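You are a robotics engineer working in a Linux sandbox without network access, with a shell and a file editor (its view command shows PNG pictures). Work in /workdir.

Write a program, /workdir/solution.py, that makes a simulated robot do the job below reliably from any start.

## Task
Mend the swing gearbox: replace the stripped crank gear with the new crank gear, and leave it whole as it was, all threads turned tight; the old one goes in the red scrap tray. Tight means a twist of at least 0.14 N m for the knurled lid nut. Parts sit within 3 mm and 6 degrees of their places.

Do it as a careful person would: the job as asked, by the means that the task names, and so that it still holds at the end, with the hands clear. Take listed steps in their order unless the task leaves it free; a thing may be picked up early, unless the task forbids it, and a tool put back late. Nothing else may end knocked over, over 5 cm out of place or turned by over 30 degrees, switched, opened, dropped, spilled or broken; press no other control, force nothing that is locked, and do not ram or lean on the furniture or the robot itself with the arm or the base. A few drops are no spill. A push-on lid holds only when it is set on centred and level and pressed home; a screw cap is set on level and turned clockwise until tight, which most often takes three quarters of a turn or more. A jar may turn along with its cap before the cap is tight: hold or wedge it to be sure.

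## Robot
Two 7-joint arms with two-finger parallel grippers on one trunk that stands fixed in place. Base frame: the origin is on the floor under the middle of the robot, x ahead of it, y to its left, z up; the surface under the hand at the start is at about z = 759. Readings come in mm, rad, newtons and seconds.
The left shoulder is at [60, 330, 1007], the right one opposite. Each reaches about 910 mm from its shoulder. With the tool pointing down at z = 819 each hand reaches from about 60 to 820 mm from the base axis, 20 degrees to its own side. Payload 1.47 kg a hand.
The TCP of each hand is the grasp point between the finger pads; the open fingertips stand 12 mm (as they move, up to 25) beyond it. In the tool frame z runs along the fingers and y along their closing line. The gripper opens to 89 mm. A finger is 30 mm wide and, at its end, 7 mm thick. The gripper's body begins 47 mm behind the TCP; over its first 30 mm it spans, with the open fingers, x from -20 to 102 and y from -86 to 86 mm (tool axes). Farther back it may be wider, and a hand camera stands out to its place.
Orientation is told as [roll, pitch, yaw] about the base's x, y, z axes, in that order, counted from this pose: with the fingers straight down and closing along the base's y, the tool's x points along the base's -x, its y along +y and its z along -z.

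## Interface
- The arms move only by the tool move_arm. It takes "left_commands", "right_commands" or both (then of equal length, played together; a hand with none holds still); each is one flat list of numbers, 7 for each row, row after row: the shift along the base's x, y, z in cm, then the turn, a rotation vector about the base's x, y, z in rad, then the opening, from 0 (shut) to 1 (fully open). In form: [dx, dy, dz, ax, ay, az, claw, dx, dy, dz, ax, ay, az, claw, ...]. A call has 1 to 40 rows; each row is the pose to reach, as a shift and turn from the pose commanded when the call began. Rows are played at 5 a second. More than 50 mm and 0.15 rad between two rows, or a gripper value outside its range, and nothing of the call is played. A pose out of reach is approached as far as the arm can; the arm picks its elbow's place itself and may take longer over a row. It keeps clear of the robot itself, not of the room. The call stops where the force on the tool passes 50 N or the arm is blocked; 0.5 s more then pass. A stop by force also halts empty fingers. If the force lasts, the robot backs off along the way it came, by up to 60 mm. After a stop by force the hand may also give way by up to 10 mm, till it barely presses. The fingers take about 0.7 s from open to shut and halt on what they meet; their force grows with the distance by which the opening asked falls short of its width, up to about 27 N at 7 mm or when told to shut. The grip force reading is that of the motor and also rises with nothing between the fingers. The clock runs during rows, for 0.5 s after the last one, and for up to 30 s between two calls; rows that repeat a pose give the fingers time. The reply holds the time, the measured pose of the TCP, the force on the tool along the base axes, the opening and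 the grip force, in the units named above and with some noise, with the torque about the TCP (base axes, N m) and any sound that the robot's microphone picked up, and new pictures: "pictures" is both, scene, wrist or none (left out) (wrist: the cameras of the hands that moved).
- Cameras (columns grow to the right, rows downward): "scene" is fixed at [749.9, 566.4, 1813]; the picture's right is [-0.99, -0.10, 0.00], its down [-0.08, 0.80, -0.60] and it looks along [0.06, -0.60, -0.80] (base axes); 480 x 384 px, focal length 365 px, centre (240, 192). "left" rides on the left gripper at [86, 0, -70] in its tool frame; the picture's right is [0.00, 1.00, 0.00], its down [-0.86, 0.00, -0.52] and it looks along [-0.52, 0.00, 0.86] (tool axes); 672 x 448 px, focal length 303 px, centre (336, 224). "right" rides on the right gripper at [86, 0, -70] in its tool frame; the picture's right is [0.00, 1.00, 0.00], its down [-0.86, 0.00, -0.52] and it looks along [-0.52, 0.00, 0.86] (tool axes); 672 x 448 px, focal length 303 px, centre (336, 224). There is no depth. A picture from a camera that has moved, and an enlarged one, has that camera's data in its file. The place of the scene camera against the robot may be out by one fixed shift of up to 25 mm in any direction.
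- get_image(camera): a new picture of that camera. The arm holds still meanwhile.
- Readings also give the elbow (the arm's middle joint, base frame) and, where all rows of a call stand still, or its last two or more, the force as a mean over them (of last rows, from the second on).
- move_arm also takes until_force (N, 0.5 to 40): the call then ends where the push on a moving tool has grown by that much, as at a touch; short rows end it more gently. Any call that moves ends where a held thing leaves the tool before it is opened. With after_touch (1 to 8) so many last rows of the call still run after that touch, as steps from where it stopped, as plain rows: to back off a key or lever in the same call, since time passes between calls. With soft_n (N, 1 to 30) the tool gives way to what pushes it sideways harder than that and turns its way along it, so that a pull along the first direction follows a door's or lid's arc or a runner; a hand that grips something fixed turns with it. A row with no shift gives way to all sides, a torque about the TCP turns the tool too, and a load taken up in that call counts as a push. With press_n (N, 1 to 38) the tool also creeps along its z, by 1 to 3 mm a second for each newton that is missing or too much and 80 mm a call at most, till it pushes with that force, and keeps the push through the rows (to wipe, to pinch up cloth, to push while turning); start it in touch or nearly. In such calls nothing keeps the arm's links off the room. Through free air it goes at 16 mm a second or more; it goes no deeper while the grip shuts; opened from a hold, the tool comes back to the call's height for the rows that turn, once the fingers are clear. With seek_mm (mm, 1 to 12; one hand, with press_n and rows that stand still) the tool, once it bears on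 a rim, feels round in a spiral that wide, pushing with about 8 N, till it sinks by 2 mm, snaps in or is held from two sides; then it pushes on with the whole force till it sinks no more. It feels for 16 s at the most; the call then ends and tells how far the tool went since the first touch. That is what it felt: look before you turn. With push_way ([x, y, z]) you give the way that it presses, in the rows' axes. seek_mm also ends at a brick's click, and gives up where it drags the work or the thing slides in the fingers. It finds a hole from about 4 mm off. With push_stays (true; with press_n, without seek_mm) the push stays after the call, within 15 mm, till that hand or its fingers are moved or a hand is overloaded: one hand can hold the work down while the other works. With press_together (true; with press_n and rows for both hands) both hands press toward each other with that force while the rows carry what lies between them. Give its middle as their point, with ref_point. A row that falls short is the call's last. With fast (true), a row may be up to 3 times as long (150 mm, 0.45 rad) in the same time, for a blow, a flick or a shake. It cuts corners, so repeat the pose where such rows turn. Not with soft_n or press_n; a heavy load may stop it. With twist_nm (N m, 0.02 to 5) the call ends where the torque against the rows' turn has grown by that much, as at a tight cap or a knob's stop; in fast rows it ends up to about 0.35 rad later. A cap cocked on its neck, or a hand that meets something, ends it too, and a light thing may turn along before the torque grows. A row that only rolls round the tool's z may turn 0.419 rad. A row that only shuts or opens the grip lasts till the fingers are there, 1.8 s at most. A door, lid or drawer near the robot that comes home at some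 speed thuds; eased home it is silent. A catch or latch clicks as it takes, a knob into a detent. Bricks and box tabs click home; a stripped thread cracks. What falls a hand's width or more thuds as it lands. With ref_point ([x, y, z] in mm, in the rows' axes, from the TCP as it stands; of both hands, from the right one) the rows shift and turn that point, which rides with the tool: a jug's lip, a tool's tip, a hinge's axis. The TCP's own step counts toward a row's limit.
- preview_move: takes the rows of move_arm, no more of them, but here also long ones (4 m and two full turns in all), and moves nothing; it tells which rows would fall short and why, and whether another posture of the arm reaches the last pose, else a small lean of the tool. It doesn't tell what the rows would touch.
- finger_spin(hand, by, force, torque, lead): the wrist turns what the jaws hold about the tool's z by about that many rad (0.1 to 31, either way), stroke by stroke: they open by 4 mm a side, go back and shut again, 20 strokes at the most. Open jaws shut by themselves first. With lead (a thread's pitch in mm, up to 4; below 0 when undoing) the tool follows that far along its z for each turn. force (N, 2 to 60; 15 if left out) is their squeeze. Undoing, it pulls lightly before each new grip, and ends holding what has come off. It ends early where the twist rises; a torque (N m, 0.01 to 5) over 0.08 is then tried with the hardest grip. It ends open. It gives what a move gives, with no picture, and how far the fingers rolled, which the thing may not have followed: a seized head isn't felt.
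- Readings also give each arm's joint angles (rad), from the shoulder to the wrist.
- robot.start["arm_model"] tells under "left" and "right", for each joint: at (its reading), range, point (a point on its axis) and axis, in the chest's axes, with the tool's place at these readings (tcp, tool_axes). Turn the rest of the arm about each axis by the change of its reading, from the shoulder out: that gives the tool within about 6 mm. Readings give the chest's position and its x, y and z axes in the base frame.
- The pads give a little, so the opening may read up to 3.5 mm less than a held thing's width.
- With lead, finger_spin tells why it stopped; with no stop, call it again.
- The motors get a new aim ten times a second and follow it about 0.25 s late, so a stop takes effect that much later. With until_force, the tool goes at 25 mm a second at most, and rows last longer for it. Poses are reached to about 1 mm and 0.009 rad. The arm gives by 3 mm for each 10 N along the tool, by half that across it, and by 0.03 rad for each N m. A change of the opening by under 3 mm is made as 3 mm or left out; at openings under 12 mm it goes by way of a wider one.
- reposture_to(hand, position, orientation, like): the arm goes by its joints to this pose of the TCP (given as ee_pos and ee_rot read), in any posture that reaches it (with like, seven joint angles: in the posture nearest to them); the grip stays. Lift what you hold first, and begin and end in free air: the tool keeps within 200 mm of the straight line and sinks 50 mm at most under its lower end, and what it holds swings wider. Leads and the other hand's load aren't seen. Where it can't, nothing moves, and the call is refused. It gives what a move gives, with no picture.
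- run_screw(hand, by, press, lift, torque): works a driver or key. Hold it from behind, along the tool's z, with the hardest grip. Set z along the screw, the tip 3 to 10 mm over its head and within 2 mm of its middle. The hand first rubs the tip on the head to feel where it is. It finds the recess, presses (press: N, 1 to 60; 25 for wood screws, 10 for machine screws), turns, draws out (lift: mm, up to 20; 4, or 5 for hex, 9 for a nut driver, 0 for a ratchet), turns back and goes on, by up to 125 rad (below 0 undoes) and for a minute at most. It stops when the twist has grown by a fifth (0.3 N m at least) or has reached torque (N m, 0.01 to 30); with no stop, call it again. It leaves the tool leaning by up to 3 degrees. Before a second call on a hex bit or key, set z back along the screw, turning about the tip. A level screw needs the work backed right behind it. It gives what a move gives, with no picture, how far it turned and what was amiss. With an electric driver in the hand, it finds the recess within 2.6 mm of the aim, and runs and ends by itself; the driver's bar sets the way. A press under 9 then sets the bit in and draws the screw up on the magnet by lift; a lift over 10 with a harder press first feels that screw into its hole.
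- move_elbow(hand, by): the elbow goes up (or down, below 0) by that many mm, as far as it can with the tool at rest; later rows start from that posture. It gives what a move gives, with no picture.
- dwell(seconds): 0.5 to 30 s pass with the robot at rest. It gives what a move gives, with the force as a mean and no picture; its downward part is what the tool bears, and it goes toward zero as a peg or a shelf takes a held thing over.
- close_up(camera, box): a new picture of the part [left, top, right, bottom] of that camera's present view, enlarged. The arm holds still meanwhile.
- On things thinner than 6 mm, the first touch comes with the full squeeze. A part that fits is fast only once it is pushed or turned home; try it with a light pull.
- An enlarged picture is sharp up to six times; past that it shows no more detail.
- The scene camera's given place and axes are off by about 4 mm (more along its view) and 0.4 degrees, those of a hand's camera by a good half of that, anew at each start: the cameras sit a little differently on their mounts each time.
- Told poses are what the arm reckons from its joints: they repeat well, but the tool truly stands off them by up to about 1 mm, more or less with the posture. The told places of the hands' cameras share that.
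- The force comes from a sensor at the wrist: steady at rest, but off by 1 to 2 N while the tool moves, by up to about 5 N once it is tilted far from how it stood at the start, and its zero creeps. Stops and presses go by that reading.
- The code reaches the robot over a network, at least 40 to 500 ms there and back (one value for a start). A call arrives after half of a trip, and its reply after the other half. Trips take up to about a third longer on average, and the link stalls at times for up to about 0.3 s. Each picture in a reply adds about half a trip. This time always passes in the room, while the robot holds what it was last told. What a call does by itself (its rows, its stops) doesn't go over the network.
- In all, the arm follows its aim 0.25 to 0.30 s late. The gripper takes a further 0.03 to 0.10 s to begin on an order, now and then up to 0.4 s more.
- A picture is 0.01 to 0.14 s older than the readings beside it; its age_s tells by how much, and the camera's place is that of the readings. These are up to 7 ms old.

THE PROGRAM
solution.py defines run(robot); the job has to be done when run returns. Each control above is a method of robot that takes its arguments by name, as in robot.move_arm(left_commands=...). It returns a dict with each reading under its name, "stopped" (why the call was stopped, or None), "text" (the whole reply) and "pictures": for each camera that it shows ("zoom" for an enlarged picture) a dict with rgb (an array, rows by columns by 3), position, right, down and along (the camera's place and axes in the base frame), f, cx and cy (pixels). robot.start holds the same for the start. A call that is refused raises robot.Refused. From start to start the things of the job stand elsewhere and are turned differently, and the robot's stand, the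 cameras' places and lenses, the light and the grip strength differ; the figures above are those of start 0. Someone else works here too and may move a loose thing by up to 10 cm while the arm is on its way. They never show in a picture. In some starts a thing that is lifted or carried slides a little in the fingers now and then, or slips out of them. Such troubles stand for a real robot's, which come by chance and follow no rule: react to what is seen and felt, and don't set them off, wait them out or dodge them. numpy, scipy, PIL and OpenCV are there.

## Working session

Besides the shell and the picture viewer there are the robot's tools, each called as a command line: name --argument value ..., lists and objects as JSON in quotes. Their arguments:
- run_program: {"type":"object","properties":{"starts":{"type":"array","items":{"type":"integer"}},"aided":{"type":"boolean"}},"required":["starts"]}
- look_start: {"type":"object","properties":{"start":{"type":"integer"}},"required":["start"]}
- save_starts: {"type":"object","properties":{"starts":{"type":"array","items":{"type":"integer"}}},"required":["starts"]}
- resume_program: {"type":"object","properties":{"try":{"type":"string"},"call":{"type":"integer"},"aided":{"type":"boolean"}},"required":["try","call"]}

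Start 0 reads:
clock: 0.0
left_ee_pos: [368.9, 131.3, 1137.8]
left_ee_rot: [0.0, 0.0, 0.0]
left_ft_force: [0.0, 0.0, 0.0]
left_moment: [0.0, 0.0, 0.0]
left_width: 88.7
left_finger_force: 0.0
left_joint angles: [0.932, -0.363, -0.276, 1.897, -0.098, 1.595, -2.471]
left_elbow: [38.0, 383.9, 1299.0]
right_ee_pos: [411.8, -212.0, 1079.3]
right_ee_rot: [-0.002, -0.002, 0.0]
right_ft_force: [0.0, 0.0, 0.0]
right_moment: [0.0, 0.0, 0.0]
right_width: 88.7
right_finger_force: 0.2
right_joint angles: [1.381, -0.578, -0.782, 2.061, -0.396, 1.518, -2.433]
right_elbow: [71.8, -463.9, 1273.1]
chest position: [-0.2, -0.0, 1007.0]
chest axes: [[1.0, -0.0002, 0.0], [0.0002, 1.0, 0.0], [0.0, 0.0, 1.0]]
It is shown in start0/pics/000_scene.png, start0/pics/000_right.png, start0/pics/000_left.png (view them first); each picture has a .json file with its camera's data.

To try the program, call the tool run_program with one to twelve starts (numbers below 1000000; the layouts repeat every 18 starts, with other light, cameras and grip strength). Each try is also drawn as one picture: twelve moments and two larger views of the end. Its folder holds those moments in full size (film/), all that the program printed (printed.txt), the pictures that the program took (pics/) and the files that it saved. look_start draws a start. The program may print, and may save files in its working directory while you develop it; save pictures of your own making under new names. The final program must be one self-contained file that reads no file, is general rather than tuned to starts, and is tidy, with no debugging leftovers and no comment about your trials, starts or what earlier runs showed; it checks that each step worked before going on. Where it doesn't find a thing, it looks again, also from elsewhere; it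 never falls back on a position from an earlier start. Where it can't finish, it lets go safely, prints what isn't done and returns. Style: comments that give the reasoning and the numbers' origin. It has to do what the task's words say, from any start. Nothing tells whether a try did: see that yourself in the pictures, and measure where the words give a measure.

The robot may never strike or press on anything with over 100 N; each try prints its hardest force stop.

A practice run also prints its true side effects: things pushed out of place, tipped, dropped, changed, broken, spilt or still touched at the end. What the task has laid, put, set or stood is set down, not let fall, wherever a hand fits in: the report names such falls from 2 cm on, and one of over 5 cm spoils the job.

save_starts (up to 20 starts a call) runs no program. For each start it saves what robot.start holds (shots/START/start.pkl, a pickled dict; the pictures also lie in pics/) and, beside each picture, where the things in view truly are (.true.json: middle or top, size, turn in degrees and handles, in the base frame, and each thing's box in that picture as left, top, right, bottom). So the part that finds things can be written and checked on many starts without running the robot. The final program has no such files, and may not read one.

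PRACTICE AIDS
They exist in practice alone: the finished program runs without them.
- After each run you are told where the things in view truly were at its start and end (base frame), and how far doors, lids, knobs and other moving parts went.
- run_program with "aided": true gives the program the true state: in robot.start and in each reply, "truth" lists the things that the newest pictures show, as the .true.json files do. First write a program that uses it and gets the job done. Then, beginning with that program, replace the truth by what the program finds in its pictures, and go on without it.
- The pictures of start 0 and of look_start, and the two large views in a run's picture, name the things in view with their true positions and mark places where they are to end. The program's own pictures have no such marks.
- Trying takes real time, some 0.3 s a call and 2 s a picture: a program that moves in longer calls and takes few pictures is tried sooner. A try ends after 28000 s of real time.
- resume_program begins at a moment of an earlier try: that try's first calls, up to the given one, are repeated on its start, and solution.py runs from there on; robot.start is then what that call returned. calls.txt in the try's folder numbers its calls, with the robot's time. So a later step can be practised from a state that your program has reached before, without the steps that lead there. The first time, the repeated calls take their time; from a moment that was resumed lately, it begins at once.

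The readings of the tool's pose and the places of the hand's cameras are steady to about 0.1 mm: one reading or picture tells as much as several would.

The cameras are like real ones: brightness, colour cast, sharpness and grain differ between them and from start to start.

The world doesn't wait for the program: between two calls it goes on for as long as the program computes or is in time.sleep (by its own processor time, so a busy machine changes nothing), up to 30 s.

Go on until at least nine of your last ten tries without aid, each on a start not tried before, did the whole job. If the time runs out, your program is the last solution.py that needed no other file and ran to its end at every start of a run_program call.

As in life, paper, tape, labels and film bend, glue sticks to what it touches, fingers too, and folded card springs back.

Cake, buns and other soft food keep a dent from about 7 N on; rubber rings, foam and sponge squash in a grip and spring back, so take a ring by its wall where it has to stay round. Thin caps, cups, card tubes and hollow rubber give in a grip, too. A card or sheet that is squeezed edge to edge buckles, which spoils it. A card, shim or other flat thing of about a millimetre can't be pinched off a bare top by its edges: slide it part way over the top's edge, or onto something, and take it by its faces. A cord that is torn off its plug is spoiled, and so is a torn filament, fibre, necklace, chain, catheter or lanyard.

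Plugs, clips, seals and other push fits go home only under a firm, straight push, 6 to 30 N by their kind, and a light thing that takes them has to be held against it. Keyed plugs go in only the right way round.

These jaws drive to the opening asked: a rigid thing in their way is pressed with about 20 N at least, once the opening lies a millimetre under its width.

```bash
cd /workdir; ls -laR . | head -50; cat start0/pics/*.json; nproc; free -g; python3 -c "import sys, cv2, numpy, scipy; print(sys.version, cv2.__version__, numpy.__version__, scipy.__version__)"
```

```text
.:
total 16
drwxr-xr-x  4 agent agent 4096 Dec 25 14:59 .
drwxr-xr-x 22 root  root  4096 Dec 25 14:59 ..
drwxr-xr-x  2 agent agent 4096 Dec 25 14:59 pics
drwxr-xr-x  3 agent agent 4096 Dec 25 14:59 start0

./pics:
total 8
drwxr-xr-x 2 agent agent 4096 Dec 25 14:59 .
drwxr-xr-x 4 agent agent 4096 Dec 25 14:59 ..

./start0:
total 12
drwxr-xr-x 3 agent agent 4096 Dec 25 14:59 .
drwxr-xr-x 4 agent agent 4096 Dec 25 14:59 ..
drwxr-xr-x 2 agent agent 4096 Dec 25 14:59 pics

./start0/pics:
total 1052
drwxr-xr-x 2 agent agent   4096 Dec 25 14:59 .
drwxr-xr-x 3 agent agent   4096 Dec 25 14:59 ..
-rw-r--r-- 1 agent agent    194 Jan  1  1970 000_left.json
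-rw-r--r-- 1 agent agent 358869 Jan  1  1970 000_left.png
-rw-r--r-- 1 agent agent    196 Jan  1  1970 000_right.json
-rw-r--r-- 1 agent agent 429764 Jan  1  1970 000_right.png
-rw-r--r-- 1 agent agent    195 Jan  1  1970 000_scene.json
-rw-r--r-- 1 agent agent 263177 Jan  1  1970 000_scene.png
{"position": [282.3, 131.5, 1208.8], "right": [-0.0001, 1.0, 0.0006], "down": [0.8562, -0.0002, 0.5165], "along": [0.5165, 0.0005, -0.8562], "f": 303.2, "cx": 336.0, "cy": 224.0, "age_s": 0.036}{"position": [325.7, -211.5, 1149.3], "right": [-0.0003, 1.0, -0.0008], "down": [0.8561, 0.0005, 0.5167], "along": [0.5167, -0.0005, -0.8561], "f": 303.2, "cx": 336.0, "cy": 224.0, "age_s": 0.043}{"position": [749.9, 566.4, 1813.0], "right": [-0.9949, -0.1007, 0.0], "down": [-0.0807, 0.797, -0.5986], "along": [0.0603, -0.5956, -0.801], "f": 364.7, "cx": 240.0, "cy": 192.0, "age_s": 0.101}2
               total        used        free      shared  buff/cache   available
Mem:               3           0           3           0           0           3
Swap:              0           0           0
3.13.15 (main, Aug  5 2026, 12:25:43) [GCC 15.3.0] 4.12.0 2.3.5 1.16.1
```

View /workdir/start0/pics/000_scene.png

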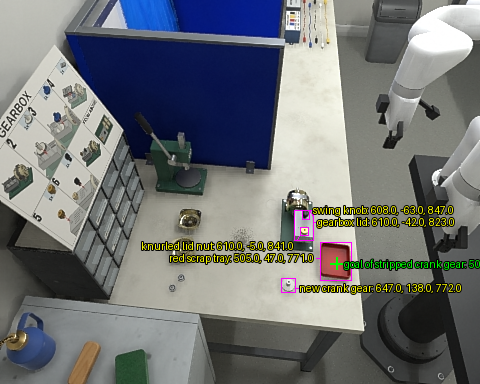

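View /workdir/start0/pics/000_right.png

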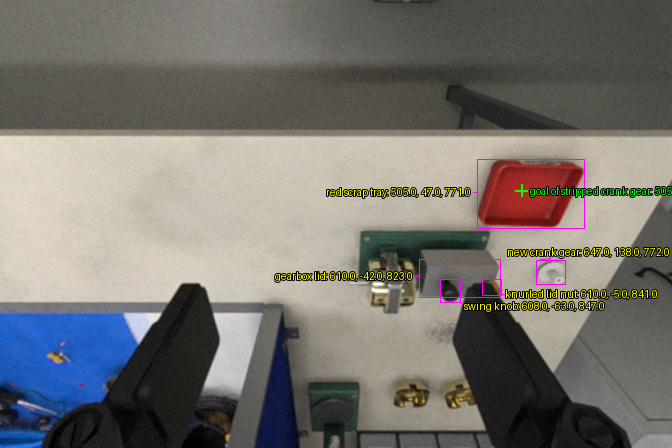

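View /workdir/start0/pics/000_left.png

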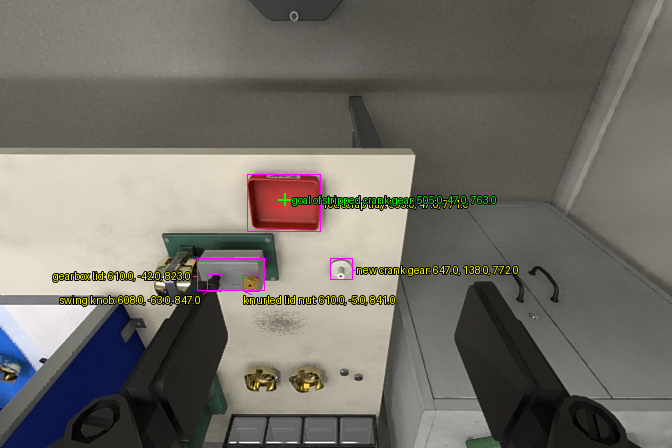

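save_starts --starts '[0,1,2,3,4,5,6,7,8,9,10,11,12,13,14,15,16,17]'

```text
shots/0: start.pkl, pics/000_scene.true.json, pics/000_right.true.json, pics/000_left.true.json
shots/1: start.pkl, pics/000_scene.true.json, pics/000_right.true.json, pics/000_left.true.json
shots/2: start.pkl, pics/000_scene.true.json, pics/000_right.true.json, pics/000_left.true.json
shots/3: start.pkl, pics/000_scene.true.json, pics/000_right.true.json, pics/000_left.true.json
shots/4: start.pkl, pics/000_scene.true.json, pics/000_right.true.json, pics/000_left.true.json
shots/5: start.pkl, pics/000_scene.true.json, pics/000_right.true.json, pics/000_left.true.json
shots/6: start.pkl, pics/000_scene.true.json, pics/000_right.true.json, pics/000_left.true.json
shots/7: start.pkl, pics/000_scene.true.json, pics/000_right.true.json, pics/000_left.true.json
shots/8: start.pkl, pics/000_scene.true.json, pics/000_right.true.json, pics/000_left.true.json
shots/9: start.pkl, pics/000_scene.true.json, pics/000_right.true.json, pics/000_left.true.json
shots/10: start.pkl, pics/000_scene.true.json, pics/000_right.true.json, pics/000_left.true.json
shots/11: start.pkl, pics/000_scene.true.json, pics/000_right.true.json, pics/000_left.true.json
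shots/12: start.pkl, pics/000_scene.true.json, pics/000_right.true.json, pics/000_left.true.json
shots/13: start.pkl, pics/000_scene.true.json, pics/000_right.true.json, pics/000_left.true.json
shots/14: start.pkl, pics/000_scene.true.json, pics/000_right.true.json, pics/000_left.true.json
shots/15: start.pkl, pics/000_scene.true.json, pics/000_right.true.json, pics/000_left.true.json
shots/16: start.pkl, pics/000_scene.true.json, pics/000_right.true.json, pics/000_left.true.json
shots/17: start.pkl, pics/000_scene.true.json, pics/000_right.true.json, pics/000_left.true.json
```

```bash
cd /workdir; ls shots/0 shots/0/pics; cat shots/0/pics/000_left.true.json; echo; python3 -c "
import pickle
d=pickle.load(open('shots/0/start.pkl','rb'))
for k,v in d.items():
    if k=='pictures':
        for c,p in v.items(): print(c,{a:(b.shape if a=='rgb' else b) for a,b in p.items()})
    else: print(k,v)
"
```

```text
shots/0:
pics
start.pkl

shots/0/pics:
000_left.json
000_left.png
000_left.true.json
000_right.json
000_right.png
000_right.true.json
000_scene.json
000_scene.png
000_scene.true.json
{"time_s": 0.0, "things": [{"name": "new crank gear", "centre": [647.0, 138.0, 772.0], "size": [38.0, 38.0, 26.0], "yaw": 40.0, "tilt": 0, "foot_top_z": [759.0, 785.0], "box": [330, 258, 352, 279]}, {"name": "gearbox lid", "centre": [610.0, -42.0, 823.0], "size": [96.0, 56.0, 16.0], "yaw": -90.0, "tilt": 0, "foot_top_z": [815.0, 831.0], "box": [197, 258, 264, 290]}, {"name": "knurled lid nut", "centre": [610.0, -5.0, 841.0], "size": [21.0, 21.0, 20.0], "yaw": -90.0, "tilt": 0, "foot_top_z": [831.0, 851.0], "box": [243, 275, 259, 291]}, {"name": "swing knob", "centre": [608.0, -63.0, 847.0], "size": [22.0, 22.0, 28.0], "yaw": -90.0, "tilt": 0, "foot_top_z": [833.0, 861.0], "box": [207, 274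, 221, 291]}, {"name": "swing scrap", "top": [505.0, 47.0, 763.0], "size": [104.0, 84.0], "yaw": -92.0}, {"name": "red scrap tray", "centre": [505.0, 47.0, 771.0], "size": [110.0, 90.0, 25.0], "yaw": -92.0, "tilt": 0, "foot_top_z": [759.0, 784.0], "box": [247, 174, 320, 231]}]}
stopped None
text clock: 0.0
left_ee_pos: [368.9, 131.3, 1137.8]
left_ee_rot: [0.0, 0.0, 0.0]
left_ft_force: [0.0, 0.0, 0.0]
left_moment: [0.0, 0.0, 0.0]
left_width: 88.7
left_finger_force: 0.0
left_joint angles: [0.932, -0.363, -0.276, 1.897, -0.098, 1.595, -2.471]
left_elbow: [38.0, 383.9, 1299.0]
right_ee_pos: [411.8, -212.0, 1079.3]
right_ee_rot: [-0.002, -0.002, 0.0]
right_ft_force: [0.0, 0.0, 0.0]
right_moment: [0.0, 0.0, 0.0]
right_width: 88.7
right_finger_force: 0.2
right_joint angles: [1.381, -0.578, -0.782, 2.061, -0.396, 1.518, -2.433]
right_elbow: [71.8, -463.9, 1273.1]
chest position: [-0.2, -0.0, 1007.0]
chest axes: [[1.0, -0.0002, 0.0], [0.0002, 1.0, 0.0], [0.0, 0.0, 1.0]]
clock 0.0
left_ee_pos [368.9, 131.3, 1137.8]
left_ee_rot [0.0, 0.0, 0.0]
left_ft_force [0.0, 0.0, 0.0]
left_moment [0.0, 0.0, 0.0]
left_width 88.7
left_finger_force 0.0
left_joint angles [0.932, -0.363, -0.276, 1.897, -0.098, 1.595, -2.471]
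left_elbow [38.0, 383.9, 1299.0]
right_ee_pos [411.8, -212.0, 1079.3]
right_ee_rot [-0.002, -0.002, 0.0]
right_ft_force [0.0, 0.0, 0.0]
right_moment [0.0, 0.0, 0.0]
right_width 88.7
right_finger_force 0.2
right_joint angles [1.381, -0.578, -0.782, 2.061, -0.396, 1.518, -2.433]
right_elbow [71.8, -463.9, 1273.1]
chest position [-0.2, -0.0, 1007.0]
chest axes [[1.0, -0.0002, 0.0], [0.0002, 1.0, 0.0], [0.0, 0.0, 1.0]]
scene {'position': array([ 749.9,  566.4, 1813. ]), 'right': array([-0.9949, -0.1007,  0.    ]), 'down': array([-0.0807,  0.797 , -0.5986]), 'along': array([ 0.0603, -0.5956, -0.801 ]), 'f': 364.7, 'cx': 240.0, 'cy': 192.0, 'age_s': 0.101, 'rgb': (384, 480, 3)}
right {'position': array([ 325.7, -211.5, 1149.3]), 'right': array([-3.e-04,  1.e+00, -8.e-04]), 'down': array([8.561e-01, 5.000e-04, 5.167e-01]), 'along': array([ 5.167e-01, -5.000e-04, -8.561e-01]), 'f': 303.2, 'cx': 336.0, 'cy': 224.0, 'age_s': 0.043, 'rgb': (448, 672, 3)}
left {'position': array([ 282.3,  131.5, 1208.8]), 'right': array([-1.e-04,  1.e+00,  6.e-04]), 'down': array([ 8.562e-01, -2.000e-04,  5.165e-01]), 'along': array([ 5.165e-01,  5.000e-04, -8.562e-01]), 'f': 303.2, 'cx': 336.0, 'cy': 224.0, 'age_s': 0.036, 'rgb': (448, 672, 3)}
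arm_model {'left': {'at': [0.93166, -0.3632, -0.27646, 1.89647, -0.09756, 1.59523, -2.47208], 'range': [[-3.05433, 3.05433], [-2.02458, 2.05949], [-3.05433, 3.05433], [-0.05236, 3.15905], [-3.05433, 3.05433], [-1.65806, 3.10669], [-3.05433, 3.05433]], 'point': [[60.0, 330.0, 0.0], [60.0, 330.0, 0.0], [-2.1, 413.6, 273.9], [37.6, 384.2, 291.8], [309.1, 178.6, 377.4], [309.1, 178.6, 377.4], [368.7, 131.5, 280.4]], 'axis': [[0.0, 0.0, -1.0], [0.8026, 0.5965, 0.0], [0.2119, -0.2852, -0.9348], [0.62, 0.7786, -0.097], [-0.7835, 0.6208, -0.0247], [0.621, 0.7838, 0.0004], [-0.0004, -0.0002, 1.0]], 'slides': [False, False, False, False, False, False, False], 'tcp': [368.8, 131.5, 130.6], 'tool_axes': [[-1.0, 0.0005, -0.0004], [0.0005, 1.0, 0.0002], [0.0004, 0.0002, -1.0]]}, 'right': {'at': [1.38003, -0.57823, -0.78138, 2.06158, -0.39689, 1.51826, -2.43229], 'range': [[-3.05433, 3.05433], [-2.02458, 2.05949], [-3.05433, 3.05433], [-0.05236, 3.15905], [-3.05433, 3.05433], [-1.65806, 3.10669], [-3.05433, 3.05433]], 'point': [[60.0, -330.0, 0.0], [60.0, -330.0, 0.0], [29.7, -487.2, 245.4], [71.9, -463.6, 265.7], [353.8, -261.2, 319.2], [353.8, -261.2, 319.2], [411.6, -211.8, 222.2]], 'axis': [[0.0, 0.0, 1.0], [-0.9819, 0.1895, 0.0], [-0.1036, -0.5366, 0.8375], [-0.5853, 0.7136, 0.3848], [0.7581, 0.6501, -0.0525], [-0.651, 0.7591, -0.0014], [0.001, -0.001, -1.0]], 'slides': [False, False, False, False, False, False, False], 'tcp': [411.7, -211.9, 72.4], 'tool_axes': [[-1.0, 0.0003, -0.001], [0.0003, 1.0, -0.001], [0.001, -0.001, -1.0]]}}
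```

```bash
cd /workdir; python3 -c "
import json,pickle
for s in range(18):
    d=pickle.load(open(f'shots/{s}/start.pkl','rb'))
    print('---',s,d['left_ee_pos'],d['right_ee_pos'],d['chest position'], d['pictures']['scene']['position'], d['pictures']['left']['f'], d['pictures']['right']['f'])
    seen={}
    for c in ['scene','left','right']:
        t=json.load(open(f'shots/{s}/pics/000_{c}.true.json'))
        t=t if isinstance(t,list) else t.get('things',t)
        for o in t:
            seen.setdefault(o['name'],[o,[]])[1].append(c[0])
    for n,(o,cs) in sorted(seen.items()):
        print('  ',''.join(cs),{k:v for k,v in o.items() if k!='box'})
" | cut -c1-220 | head -130
```

```text
--- 0 [368.9, 131.3, 1137.8] [411.8, -212.0, 1079.3] [-0.2, -0.0, 1007.0] [ 749.9  566.4 1813. ] 303.2 303.2
   slr {'name': 'gearbox lid', 'centre': [610.0, -42.0, 823.0], 'size': [96.0, 56.0, 16.0], 'yaw': -90.0, 'tilt': 0, 'foot_top_z': [815.0, 831.0]}
   slr {'name': 'knurled lid nut', 'centre': [610.0, -5.0, 841.0], 'size': [21.0, 21.0, 20.0], 'yaw': -90.0, 'tilt': 0, 'foot_top_z': [831.0, 851.0]}
   slr {'name': 'new crank gear', 'centre': [647.0, 138.0, 772.0], 'size': [38.0, 38.0, 26.0], 'yaw': 40.0, 'tilt': 0, 'foot_top_z': [759.0, 785.0]}
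   slr {'name': 'red scrap tray', 'centre': [505.0, 47.0, 771.0], 'size': [110.0, 90.0, 25.0], 'yaw': -92.0, 'tilt': 0, 'foot_top_z': [759.0, 784.0]}
   slr {'name': 'swing knob', 'centre': [608.0, -63.0, 847.0], 'size': [22.0, 22.0, 28.0], 'yaw': -90.0, 'tilt': 0, 'foot_top_z': [833.0, 861.0]}
   slr {'name': 'swing scrap', 'top': [505.0, 47.0, 763.0], 'size': [104.0, 84.0], 'yaw': -92.0}
--- 1 [454.9, 84.2, 1051.6] [442.3, -326.2, 1065.7] [0.0, 0.0, 1006.9] [ 443.  -848.4 1625.1] 303.2 303.2
   slr {'name': 'gearbox lid', 'centre': [610.0, -142.0, 823.0], 'size': [96.0, 56.0, 16.0], 'yaw': -90.0, 'tilt': 0, 'foot_top_z': [815.0, 831.0]}
   slr {'name': 'knurled lid nut', 'centre': [610.0, -105.0, 841.0], 'size': [21.0, 21.0, 20.0], 'yaw': -90.0, 'tilt': 0, 'foot_top_z': [831.0, 851.0]}
   slr {'name': 'new crank gear', 'centre': [674.0, 16.0, 772.0], 'size': [38.0, 38.0, 26.0], 'yaw': -141.0, 'tilt': 0, 'foot_top_z': [759.0, 785.0]}
   slr {'name': 'red scrap tray', 'centre': [511.0, -113.0, 771.0], 'size': [110.0, 90.0, 25.0], 'yaw': -101.0, 'tilt': 0, 'foot_top_z': [759.0, 784.0]}
   slr {'name': 'swing knob', 'centre': [608.0, -163.0, 847.0], 'size': [22.0, 22.0, 28.0], 'yaw': -90.0, 'tilt': 0, 'foot_top_z': [833.0, 861.0]}
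   slr {'name': 'swing scrap', 'top': [511.0, -113.0, 763.0], 'size': [104.0, 84.0], 'yaw': -101.0}
--- 2 [368.9, 129.7, 1145.6] [447.5, -203.4, 1066.4] [-0.1, 0.0, 1007.1] [ 410.8  509.3 1812. ] 303.2 303.2
   slr {'name': 'gearbox lid', 'centre': [510.0, -42.0, 823.0], 'size': [96.0, 56.0, 16.0], 'yaw': -90.0, 'tilt': 0, 'foot_top_z': [815.0, 831.0]}
   slr {'name': 'knurled lid nut', 'centre': [510.0, -5.0, 841.0], 'size': [21.0, 21.0, 20.0], 'yaw': -90.0, 'tilt': 0, 'foot_top_z': [831.0, 851.0]}
   slr {'name': 'new crank gear', 'centre': [439.0, -19.0, 772.0], 'size': [38.0, 38.0, 26.0], 'yaw': 96.0, 'tilt': 0, 'foot_top_z': [759.0, 785.0]}
   slr {'name': 'red scrap tray', 'centre': [484.0, 135.0, 771.0], 'size': [110.0, 90.0, 25.0], 'yaw': -69.0, 'tilt': 0, 'foot_top_z': [759.0, 784.0]}
   slr {'name': 'swing knob', 'centre': [508.0, -63.0, 847.0], 'size': [22.0, 22.0, 28.0], 'yaw': -90.0, 'tilt': 0, 'foot_top_z': [833.0, 861.0]}
   slr {'name': 'swing scrap', 'top': [484.0, 135.0, 763.0], 'size': [104.0, 84.0], 'yaw': -69.0}
--- 3 [376.4, 107.4, 1069.3] [400.7, -231.1, 1086.1] [-0.2, -0.1, 1007.2] [ 376.4 -762.8 1581.1] 303.2 303.2
   slr {'name': 'gearbox lid', 'centre': [510.0, -92.0, 823.0], 'size': [96.0, 56.0, 16.0], 'yaw': -90.0, 'tilt': 0, 'foot_top_z': [815.0, 831.0]}
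   slr {'name': 'knurled lid nut', 'centre': [510.0, -55.0, 841.0], 'size': [21.0, 21.0, 20.0], 'yaw': -90.0, 'tilt': 0, 'foot_top_z': [831.0, 851.0]}
   slr {'name': 'new crank gear', 'centre': [597.0, 90.0, 772.0], 'size': [38.0, 38.0, 26.0], 'yaw': 138.0, 'tilt': 0, 'foot_top_z': [759.0, 785.0]}
   slr {'name': 'red scrap tray', 'centre': [502.0, 58.0, 771.0], 'size': [110.0, 90.0, 25.0], 'yaw': 92.0, 'tilt': 0, 'foot_top_z': [759.0, 784.0]}
   slr {'name': 'swing knob', 'centre': [508.0, -113.0, 847.0], 'size': [22.0, 22.0, 28.0], 'yaw': -90.0, 'tilt': 0, 'foot_top_z': [833.0, 861.0]}
   slr {'name': 'swing scrap', 'top': [502.0, 58.0, 763.0], 'size': [104.0, 84.0], 'yaw': 92.0}
--- 4 [381.7, 86.4, 1133.2] [371.8, -275.9, 1085.8] [0.0, 0.0, 1007.1] [ 721.5  744.3 1499.2] 303.2 303.2
   slr {'name': 'gearbox lid', 'centre': [610.0, -142.0, 823.0], 'size': [96.0, 56.0, 16.0], 'yaw': -90.0, 'tilt': 0, 'foot_top_z': [815.0, 831.0]}
   slr {'name': 'knurled lid nut', 'centre': [610.0, -105.0, 841.0], 'size': [21.0, 21.0, 20.0], 'yaw': -90.0, 'tilt': 0, 'foot_top_z': [831.0, 851.0]}
   slr {'name': 'new crank gear', 'centre': [519.0, -99.0, 772.0], 'size': [38.0, 38.0, 26.0], 'yaw': -85.0, 'tilt': 0, 'foot_top_z': [759.0, 785.0]}
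   slr {'name': 'red scrap tray', 'centre': [572.0, 39.0, 771.0], 'size': [110.0, 90.0, 25.0], 'yaw': 8.0, 'tilt': 0, 'foot_top_z': [759.0, 784.0]}
   slr {'name': 'swing knob', 'centre': [608.0, -163.0, 847.0], 'size': [22.0, 22.0, 28.0], 'yaw': -90.0, 'tilt': 0, 'foot_top_z': [833.0, 861.0]}
   slr {'name': 'swing scrap', 'top': [572.0, 39.0, 763.0], 'size': [104.0, 84.0], 'yaw': 8.0}
--- 5 [423.4, 440.7, 1065.4] [317.3, 43.7, 1140.3] [-0.2, -0.0, 1007.0] [ 540.3 -329.1 1600.4] 303.2 303.2
   slr {'name': 'gearbox lid', 'centre': [567.0, 437.0, 823.0], 'size': [96.0, 56.0, 16.0], 'yaw': -45.0, 'tilt': 0, 'foot_top_z': [815.0, 831.0]}
   slr {'name': 'knurled lid nut', 'centre': [541.0, 463.0, 841.0], 'size': [21.0, 21.0, 20.0], 'yaw': -45.0, 'tilt': 0, 'foot_top_z': [831.0, 851.0]}
   slr {'name': 'new crank gear', 'centre': [468.0, 399.0, 772.0], 'size': [38.0, 38.0, 26.0], 'yaw': 22.0, 'tilt': 0, 'foot_top_z': [759.0, 785.0]}
   slr {'name': 'red scrap tray', 'centre': [428.0, 561.0, 771.0], 'size': [110.0, 90.0, 25.0], 'yaw': 173.0, 'tilt': 0, 'foot_top_z': [759.0, 784.0]}
   slr {'name': 'swing knob', 'centre': [581.0, 421.0, 847.0], 'size': [22.0, 22.0, 28.0], 'yaw': -45.0, 'tilt': 0, 'foot_top_z': [833.0, 861.0]}
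   slr {'name': 'swing scrap', 'top': [428.0, 561.0, 763.0], 'size': [104.0, 84.0], 'yaw': 173.0}
--- 6 [364.3, 143.3, 1145.2] [359.3, -156.4, 1090.5] [-0.2, 0.1, 1007.0] [ 230.9  488.3 1715.8] 303.2 303.2
   slr {'name': 'gearbox lid', 'centre': [610.0, -42.0, 823.0], 'size': [96.0, 56.0, 16.0], 'yaw': -90.0, 'tilt': 0, 'foot_top_z': [815.0, 831.0]}
   slr {'name': 'knurled lid nut', 'centre': [610.0, -5.0, 841.0], 'size': [21.0, 21.0, 20.0], 'yaw': -90.0, 'tilt': 0, 'foot_top_z': [831.0, 851.0]}
   slr {'name': 'new crank gear', 'centre': [515.0, 15.0, 772.0], 'size': [38.0, 38.0, 26.0], 'yaw': -98.0, 'tilt': 0, 'foot_top_z': [759.0, 785.0]}
   slr {'name': 'red scrap tray', 'centre': [604.0, 146.0, 771.0], 'size': [110.0, 90.0, 25.0], 'yaw': -51.0, 'tilt': 0, 'foot_top_z': [759.0, 784.0]}
   slr {'name': 'swing knob', 'centre': [608.0, -63.0, 847.0], 'size': [22.0, 22.0, 28.0], 'yaw': -90.0, 'tilt': 0, 'foot_top_z': [833.0, 861.0]}
   slr {'name': 'swing scrap', 'top': [604.0, 146.0, 763.0], 'size': [104.0, 84.0], 'yaw': -51.0}
--- 7 [436.4, 152.4, 1047.6] [416.1, -202.0, 1050.1] [-0.1, 0.1, 1007.0] [ 564.8 -730.8 1681.8] 303.2 303.2
   slr {'name': 'gearbox lid', 'centre': [560.0, -92.0, 823.0], 'size': [96.0, 56.0, 16.0], 'yaw': -90.0, 'tilt': 0, 'foot_top_z': [815.0, 831.0]}
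   slr {'name': 'knurled lid nut', 'centre': [560.0, -55.0, 841.0], 'size': [21.0, 21.0, 20.0], 'yaw': -90.0, 'tilt': 0, 'foot_top_z': [831.0, 851.0]}
   slr {'name': 'new crank gear', 'centre': [633.0, 100.0, 772.0], 'size': [38.0, 38.0, 26.0], 'yaw': 24.0, 'tilt': 0, 'foot_top_z': [759.0, 785.0]}
   slr {'name': 'red scrap tray', 'centre': [501.0, 35.0, 771.0], 'size': [110.0, 90.0, 25.0], 'yaw': -87.0, 'tilt': 0, 'foot_top_z': [759.0, 784.0]}
   slr {'name': 'swing knob', 'centre': [558.0, -113.0, 847.0], 'size': [22.0, 22.0, 28.0], 'yaw': -90.0, 'tilt': 0, 'foot_top_z': [833.0, 861.0]}
   slr {'name': 'swing scrap', 'top': [501.0, 35.0, 763.0], 'size': [104.0, 84.0], 'yaw': -87.0}
--- 8 [362.3, 147.9, 1100.5] [439.0, -147.5, 1050.7] [-0.1, 0.1, 1007.0] [ 430.2  475.3 1773.7] 303.2 303.2
   slr {'name': 'gearbox lid', 'centre': [610.0, -42.0, 823.0], 'size': [96.0, 56.0, 16.0], 'yaw': -90.0, 'tilt': 0, 'foot_top_z': [815.0, 831.0]}
   slr {'name': 'knurled lid nut', 'centre': [610.0, -5.0, 841.0], 'size': [21.0, 21.0, 20.0], 'yaw': -90.0, 'tilt': 0, 'foot_top_z': [831.0, 851.0]}
   slr {'name': 'new crank gear', 'centre': [699.0, 95.0, 772.0], 'size': [38.0, 38.0, 26.0], 'yaw': -138.0, 'tilt': 0, 'foot_top_z': [759.0, 785.0]}
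   slr {'name': 'red scrap tray', 'centre': [586.0, 112.0, 771.0], 'size': [110.0, 90.0, 25.0], 'yaw': 53.0, 'tilt': 0, 'foot_top_z': [759.0, 784.0]}
   slr {'name': 'swing knob', 'centre': [608.0, -63.0, 847.0], 'size': [22.0, 22.0, 28.0], 'yaw': -90.0, 'tilt': 0, 'foot_top_z': [833.0, 861.0]}
   slr {'name': 'swing scrap', 'top': [586.0, 112.0, 763.0], 'size': [104.0, 84.0], 'yaw': 53.0}
--- 9 [377.3, 106.6, 1109.3] [408.8, -217.0, 1085.2] [0.0, 0.2, 1006.9] [ 726.4 -832.1 1618.5] 303.2 303.2
   slr {'name': 'gearbox lid', 'centre': [660.0, -92.0, 823.0], 'size': [96.0, 56.0, 16.0], 'yaw': -90.0, 'tilt': 0, 'foot_top_z': [815.0, 831.0]}
   slr {'name': 'knurled lid nut', 'centre': [660.0, -55.0, 841.0], 'size': [21.0, 21.0, 20.0], 'yaw': -90.0, 'tilt': 0, 'foot_top_z': [831.0, 851.0]}
   slr {'name': 'new crank gear', 'centre': [589.0, 42.0, 772.0], 'size': [38.0, 38.0, 26.0], 'yaw': 131.0, 'tilt': 0, 'foot_top_z': [759.0, 785.0]}
   slr {'name': 'red scrap tray', 'centre': [563.0, -89.0, 771.0], 'size': [110.0, 90.0, 25.0], 'yaw': 180.0, 'tilt': 0, 'foot_top_z': [759.0, 784.0]}
   slr {'name': 'swing knob', 'centre': [658.0, -113.0, 847.0], 'size': [22.0, 22.0, 28.0], 'yaw': -90.0, 'tilt': 0, 'foot_top_z': [833.0, 861.0]}
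   slr {'name': 'swing scrap', 'top': [563.0, -89.0, 763.0], 'size': [104.0, 84.0], 'yaw': 180.0}
--- 10 [358.1, 158.3, 1092.6] [364.6, -142.9, 1092.2] [0.0, 0.1, 1007.0] [1092.8 -844.7 1804.9] 303.2 303.2
   slr {'name': 'gearbox lid', 'centre': [567.0, -58.0, 823.0], 'size': [96.0, 56.0, 16.0], 'yaw': -45.0, 'tilt': 0, 'foot_top_z': [815.0, 831.0]}
   slr {'name': 'knurled lid nut', 'centre': [541.0, -32.0, 841.0], 'size': [21.0, 21.0, 20.0], 'yaw': -45.0, 'tilt': 0, 'foot_top_z': [831.0, 851.0]}
   slr {'name': 'new crank gear', 'centre': [493.0, 117.0, 772.0], 'size': [38.0, 38.0, 26.0], 'yaw': 38.0, 'tilt': 0, 'foot_top_z': [759.0, 785.0]}
   slr {'name': 'red scrap tray', 'centre': [422.0, -20.0, 771.0], 'size': [110.0, 90.0, 25.0], 'yaw': -92.0, 'tilt': 0, 'foot_top_z': [759.0, 784.0]}
   slr {'name': 'swing knob', 'centre': [581.0, -74.0, 847.0], 'size': [22.0, 22.0, 28.0], 'yaw': -45.0, 'tilt': 0, 'foot_top_z': [833.0, 861.0]}
   slr {'name': 'swing scrap', 'top': [422.0, -20.0, 763.0], 'size': [104.0, 84.0], 'yaw': -92.0}
--- 11 [432.1, 165.9, 1061.0] [400.3, -232.2, 1057.6] [-0.1, 0.0, 1007.1] [ 541.8  602.2 1739.4] 303.2 303.2
   slr {'name': 'gearbox lid', 'centre': [560.0, -92.0, 823.0], 'size': [96.0, 56.0, 16.0], 'yaw': -90.0, 'tilt': 0, 'foot_top_z': [815.0, 831.0]}
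   slr {'name': 'knurled lid nut', 'centre': [560.0, -55.0, 841.0], 'size': [21.0, 21.0, 20.0], 'yaw': -90.0, 'tilt': 0, 'foot_top_z': [831.0, 851.0]}
   slr {'name': 'new crank gear', 'centre': [516.0, 151.0, 772.0], 'size': [38.0, 38.0, 26.0], 'yaw': 71.0, 'tilt': 0, 'foot_top_z': [759.0, 785.0]}
   slr {'name': 'red scrap tray', 'centre': [470.0, -16.0, 771.0], 'size': [110.0, 90.0, 25.0], 'yaw': -102.0, 'tilt': 0, 'foot_top_z': [759.0, 784.0]}
   slr {'name': 'swing knob', 'centre': [558.0, -113.0, 847.0], 'size': [22.0, 22.0, 28.0], 'yaw': -90.0, 'tilt': 0, 'foot_top_z': [833.0, 861.0]}
   slr {'name': 'swing scrap', 'top': [470.0, -16.0, 763.0], 'size': [104.0, 84.0], 'yaw': -102.0}
--- 12 [384.7, 73.6, 1109.4] [396.3, -239.3, 1064.3] [0.2, -0.1, 1006.9] [ 414.8  663.4 1522. ] 303.2 303.2
   slr {'name': 'gearbox lid', 'centre': [610.0, -142.0, 823.0], 'size': [96.0, 56.0, 16.0], 'yaw': -90.0, 'tilt': 0, 'foot_top_z': [815.0, 831.0]}
   slr {'name': 'knurled lid nut', 'centre': [610.0, -105.0, 841.0], 'size': [21.0, 21.0, 20.0], 'yaw': -90.0, 'tilt': 0, 'foot_top_z': [831.0, 851.0]}
   slr {'name': 'new crank gear', 'centre': [649.0, 28.0, 772.0], 'size': [38.0, 38.0, 26.0], 'yaw': -41.0, 'tilt': 0, 'foot_top_z': [759.0, 785.0]}
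   slr {'name': 'red scrap tray', 'centre': [531.0, -23.0, 771.0], 'size': [110.0, 90.0, 25.0], 'yaw': 49.0, 'tilt': 0, 'foot_top_z': [759.0, 784.0]}
   slr {'name': 'swing knob', 'centre': [608.0, -163.0, 847.0], 'size': [22.0, 22.0, 28.0], 'yaw': -90.0, 'tilt': 0, 'foot_top_z': [833.0, 861.0]}
   slr {'name': 'swing scrap', 'top': [531.0, -23.0, 763.0], 'size': [104.0, 84.0], 'yaw': 49.0}
--- 13 [441.7, 137.5, 1064.9] [394.7, -243.0, 1043.7] [0.2, 0.2, 1007.0] [ 439.8 -725.5 1653.5] 303.2 303.2
   slr {'name': 'gearbox lid', 'centre': [610.0, -92.0, 823.0], 'size': [96.0, 56.0, 16.0], 'yaw': -90.0, 'tilt': 0, 'foot_top_z': [815.0, 831.0]}
   slr {'name': 'knurled lid nut', 'centre': [610.0, -55.0, 841.0], 'size': [21.0, 21.0, 20.0], 'yaw': -90.0, 'tilt': 0, 'foot_top_z': [831.0, 851.0]}
   slr {'name': 'new crank gear', 'centre': [696.0, -96.0, 772.0], 'size': [38.0, 38.0, 26.0], 'yaw': -96.0, 'tilt': 0, 'foot_top_z': [759.0, 785.0]}
   slr {'name': 'red scrap tray', 'centre': [538.0, 21.0, 771.0], 'size': [110.0, 90.0, 25.0], 'yaw': 41.0, 'tilt': 0, 'foot_top_z': [759.0, 784.0]}
   slr {'name': 'swing knob', 'centre': [608.0, -113.0, 847.0], 'size': [22.0, 22.0, 28.0], 'yaw': -90.0, 'tilt': 0, 'foot_top_z': [833.0, 861.0]}
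   slr {'name': 'swing scrap', 'top': [538.0, 21.0, 763.0], 'size': [104.0, 84.0], 'yaw': 41.0}
--- 14 [376.0, 109.5, 1081.8] [350.1, -174.5, 1136.3] [-0.1, -0.0, 1007.0] [ 478.1  528.  1763.4] 303.2 303.2
   slr {'name': 'gearbox lid', 'centre': [510.0, -92.0, 823.0], 'size': [96.0, 56.0, 16.0], 'yaw': -90.0, 'tilt': 0, 'foot_top_z': [815.0, 831.0]}
   slr {'name': 'knurled lid nut', 'centre': [510.0, -55.0, 841.0], 'size': [21.0, 21.0, 20.0], 'yaw': -90.0, 'tilt': 0, 'foot_top_z': [831.0, 851.0]}
   slr {'name': 'new crank gear', 'centre': [571.0, 67.0, 772.0], 'size': [38.0, 38.0, 26.0], 'yaw': -12.0, 'tilt': 0, 'foot_top_z': [759.0, 785.0]}
   slr {'name': 'red scrap tray', 'centre': [461.0, 63.0, 771.0], 'size': [110.0, 90.0, 25.0], 'yaw': -78.0, 'tilt': 0, 'foot_top_z': [759.0, 784.0]}
   slr {'name': 'swing knob', 'centre': [508.0, -113.0, 847.0], 'size': [22.0, 22.0, 28.0], 'yaw': -90.0, 'tilt': 0, 'foot_top_z': [833.0, 861.0]}
   slr {'name': 'swing scrap', 'top': [461.0, 63.0, 763.0], 'size': [104.0, 84.0], 'yaw': -78.0}
--- 15 [369.0, 132.1, 1120.2] [343.6, -187.7, 1123.8] [0.0, 0.0, 1006.9] [ 561.4  665.1 1658.7] 303.2 303.2
   slr {'name': 'gearbox lid', 'centre': [660.0, -92.0, 823.0], 'size': [96.0, 56.0, 16.0], 'yaw': -90.0, 'tilt': 0, 'foot_top_z': [815.0, 831.0]}
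   slr {'name': 'knurled lid nut', 'centre': [660.0, -55.0, 841.0], 'size': [21.0, 21.0, 20.0], 'yaw': -90.0, 'tilt': 0, 'foot_top_z': [831.0, 851.0]}
   slr {'name': 'new crank gear', 'centre': [689.0, -8.0, 772.0], 'size': [38.0, 38.0, 26.0], 'yaw': 33.0, 'tilt': 0, 'foot_top_z': [759.0, 785.0]}
   slr {'name': 'red scrap tray', 'centre': [568.0, 112.0, 771.0], 'size': [110.0, 90.0, 25.0], 'yaw': -70.0, 'tilt': 0, 'foot_top_z': [759.0, 784.0]}
   slr {'name': 'swing knob', 'centre': [658.0, -113.0, 847.0], 'size': [22.0, 22.0, 28.0], 'yaw': -90.0, 'tilt': 0, 'foot_top_z': [833.0, 861.0]}
   slr {'name': 'swing scrap', 'top': [568.0, 112.0, 763.0], 'size': [104.0, 84.0], 'yaw': -70.0}
--- 16 [495.1, 0.5, 1084.2] [384.0, -416.3, 1073.7] [-0.0, -0.2, 1007.0] [ 446.9 -777.4 1806.5] 303.2 303.2
   slr {'name': 'gearbox lid', 'centre': [510.0, -192.0, 823.0], 'size': [96.0, 56.0, 16.0], 'yaw': -90.0, 'tilt': 0, 'foot_top_z': [815.0, 831.0]}
   slr {'name': 'knurled lid nut', 'centre': [510.0, -155.0, 841.0], 'size': [21.0, 21.0, 20.0], 'yaw': -90.0, 'tilt': 0, 'foot_top_z': [831.0, 851.0]}
   slr {'name': 'new crank gear', 'centre': [413.0, -307.0, 772.0], 'size': [38.0, 38.0, 26.0], 'yaw': -55.0, 'tilt': 0, 'foot_top_z': [759.0, 785.0]}
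   slr {'name': 'red scrap tray', 'centre': [605.0, -58.0, 771.0], 'size': [110.0, 90.0, 25.0], 'yaw': -26.0, 'tilt': 0, 'foot_top_z': [759.0, 784.0]}
   slr {'name': 'swing knob', 'centre': [508.0, -213.0, 847.0], 'size': [22.0, 22.0, 28.0], 'yaw': -90.0, 'tilt': 0, 'foot_top_z': [833.0, 861.0]}
   slr {'name': 'swing scrap', 'top': [605.0, -58.0, 763.0], 'size': [104.0, 84.0], 'yaw': -26.0}
--- 17 [385.6, 69.8, 1138.5] [440.0, -347.8, 1065.2] [-0.1, -0.1, 1007.1] [ 505.6  671.9 1523. ] 303.2 303.2
   slr {'name': 'gearbox lid', 'centre': [560.0, -192.0, 823.0], 'size': [96.0, 56.0, 16.0], 'yaw': -90.0, 'tilt': 0, 'foot_top_z': [815.0, 831.0]}
   slr {'name': 'knurled lid nut', 'centre': [560.0, -155.0, 841.0], 'size': [21.0, 21.0, 20.0], 'yaw': -90.0, 'tilt': 0, 'foot_top_z': [831.0, 851.0]}
   slr {'name': 'new crank gear', 'centre': [472.0, -199.0, 772.0], 'size': [38.0, 38.0, 26.0], 'yaw': -108.0, 'tilt': 0, 'foot_top_z': [759.0, 785.0]}
   slr {'name': 'red scrap tray', 'centre': [532.0, -52.0, 771.0], 'size': [110.0, 90.0, 25.0], 'yaw': -83.0, 'tilt': 0, 'foot_top_z': [759.0, 784.0]}
   slr {'name': 'swing knob', 'centre': [558.0, -213.0, 847.0], 'size': [22.0, 22.0, 28.0], 'yaw': -90.0, 'tilt': 0, 'foot_top_z': [833.0, 861.0]}
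   slr {'name': 'swing scrap', 'top': [532.0, -52.0, 763.0], 'size': [104.0, 84.0], 'yaw': -83.0}
```

```bash
cd /workdir; mkdir -p v dev; cat > dev/mont.py <<'E'
import sys, cv2, numpy as np
def mont(files, out, cols=3, scale=1.0, label=True):
    ims=[cv2.imread(f) if isinstance(f,str) else f for f in files]
    h=max(i.shape[0] for i in ims); w=max(i.shape[1] for i in ims)
    rows=(len(ims)+cols-1)//cols
    M=np.zeros((rows*h,cols*w,3),np.uint8)
    for k,i in enumerate(ims):
        i=i.copy()
        if label and isinstance(files[k],str): cv2.putText(i,files[k][-34:],(4,16),0,0.5,(0,255,255),1)
        M[(k//cols)*h:(k//cols)*h+i.shape[0],(k%cols)*w:(k%cols)*w+i.shape[1]]=i
    if scale!=1: M=cv2.resize(M,None,fx=scale,fy=scale,interpolation=cv2.INTER_AREA if scale<1 else cv2.INTER_CUBIC)
    cv2.imwrite(out,M)
if __name__=='__main__':
    mont(sys.argv[4:],sys.argv[1],int(sys.argv[2]),float(sys.argv[3]))
E
python3 dev/mont.py v/a.png 3 0.9 shots/{1,2,3,4,5,6,7,8,9}/pics/000_left.png; python3 dev/mont.py v/b.png 3 0.9 shots/{10,11,12,13,14,15,16,17,0}/pics/000_left.png;  python3 dev/mont.py v/c.png 4 1 shots/{1,2,3,5,9,10,13,16}/pics/000_scene.png
```

```text
(no output)
```

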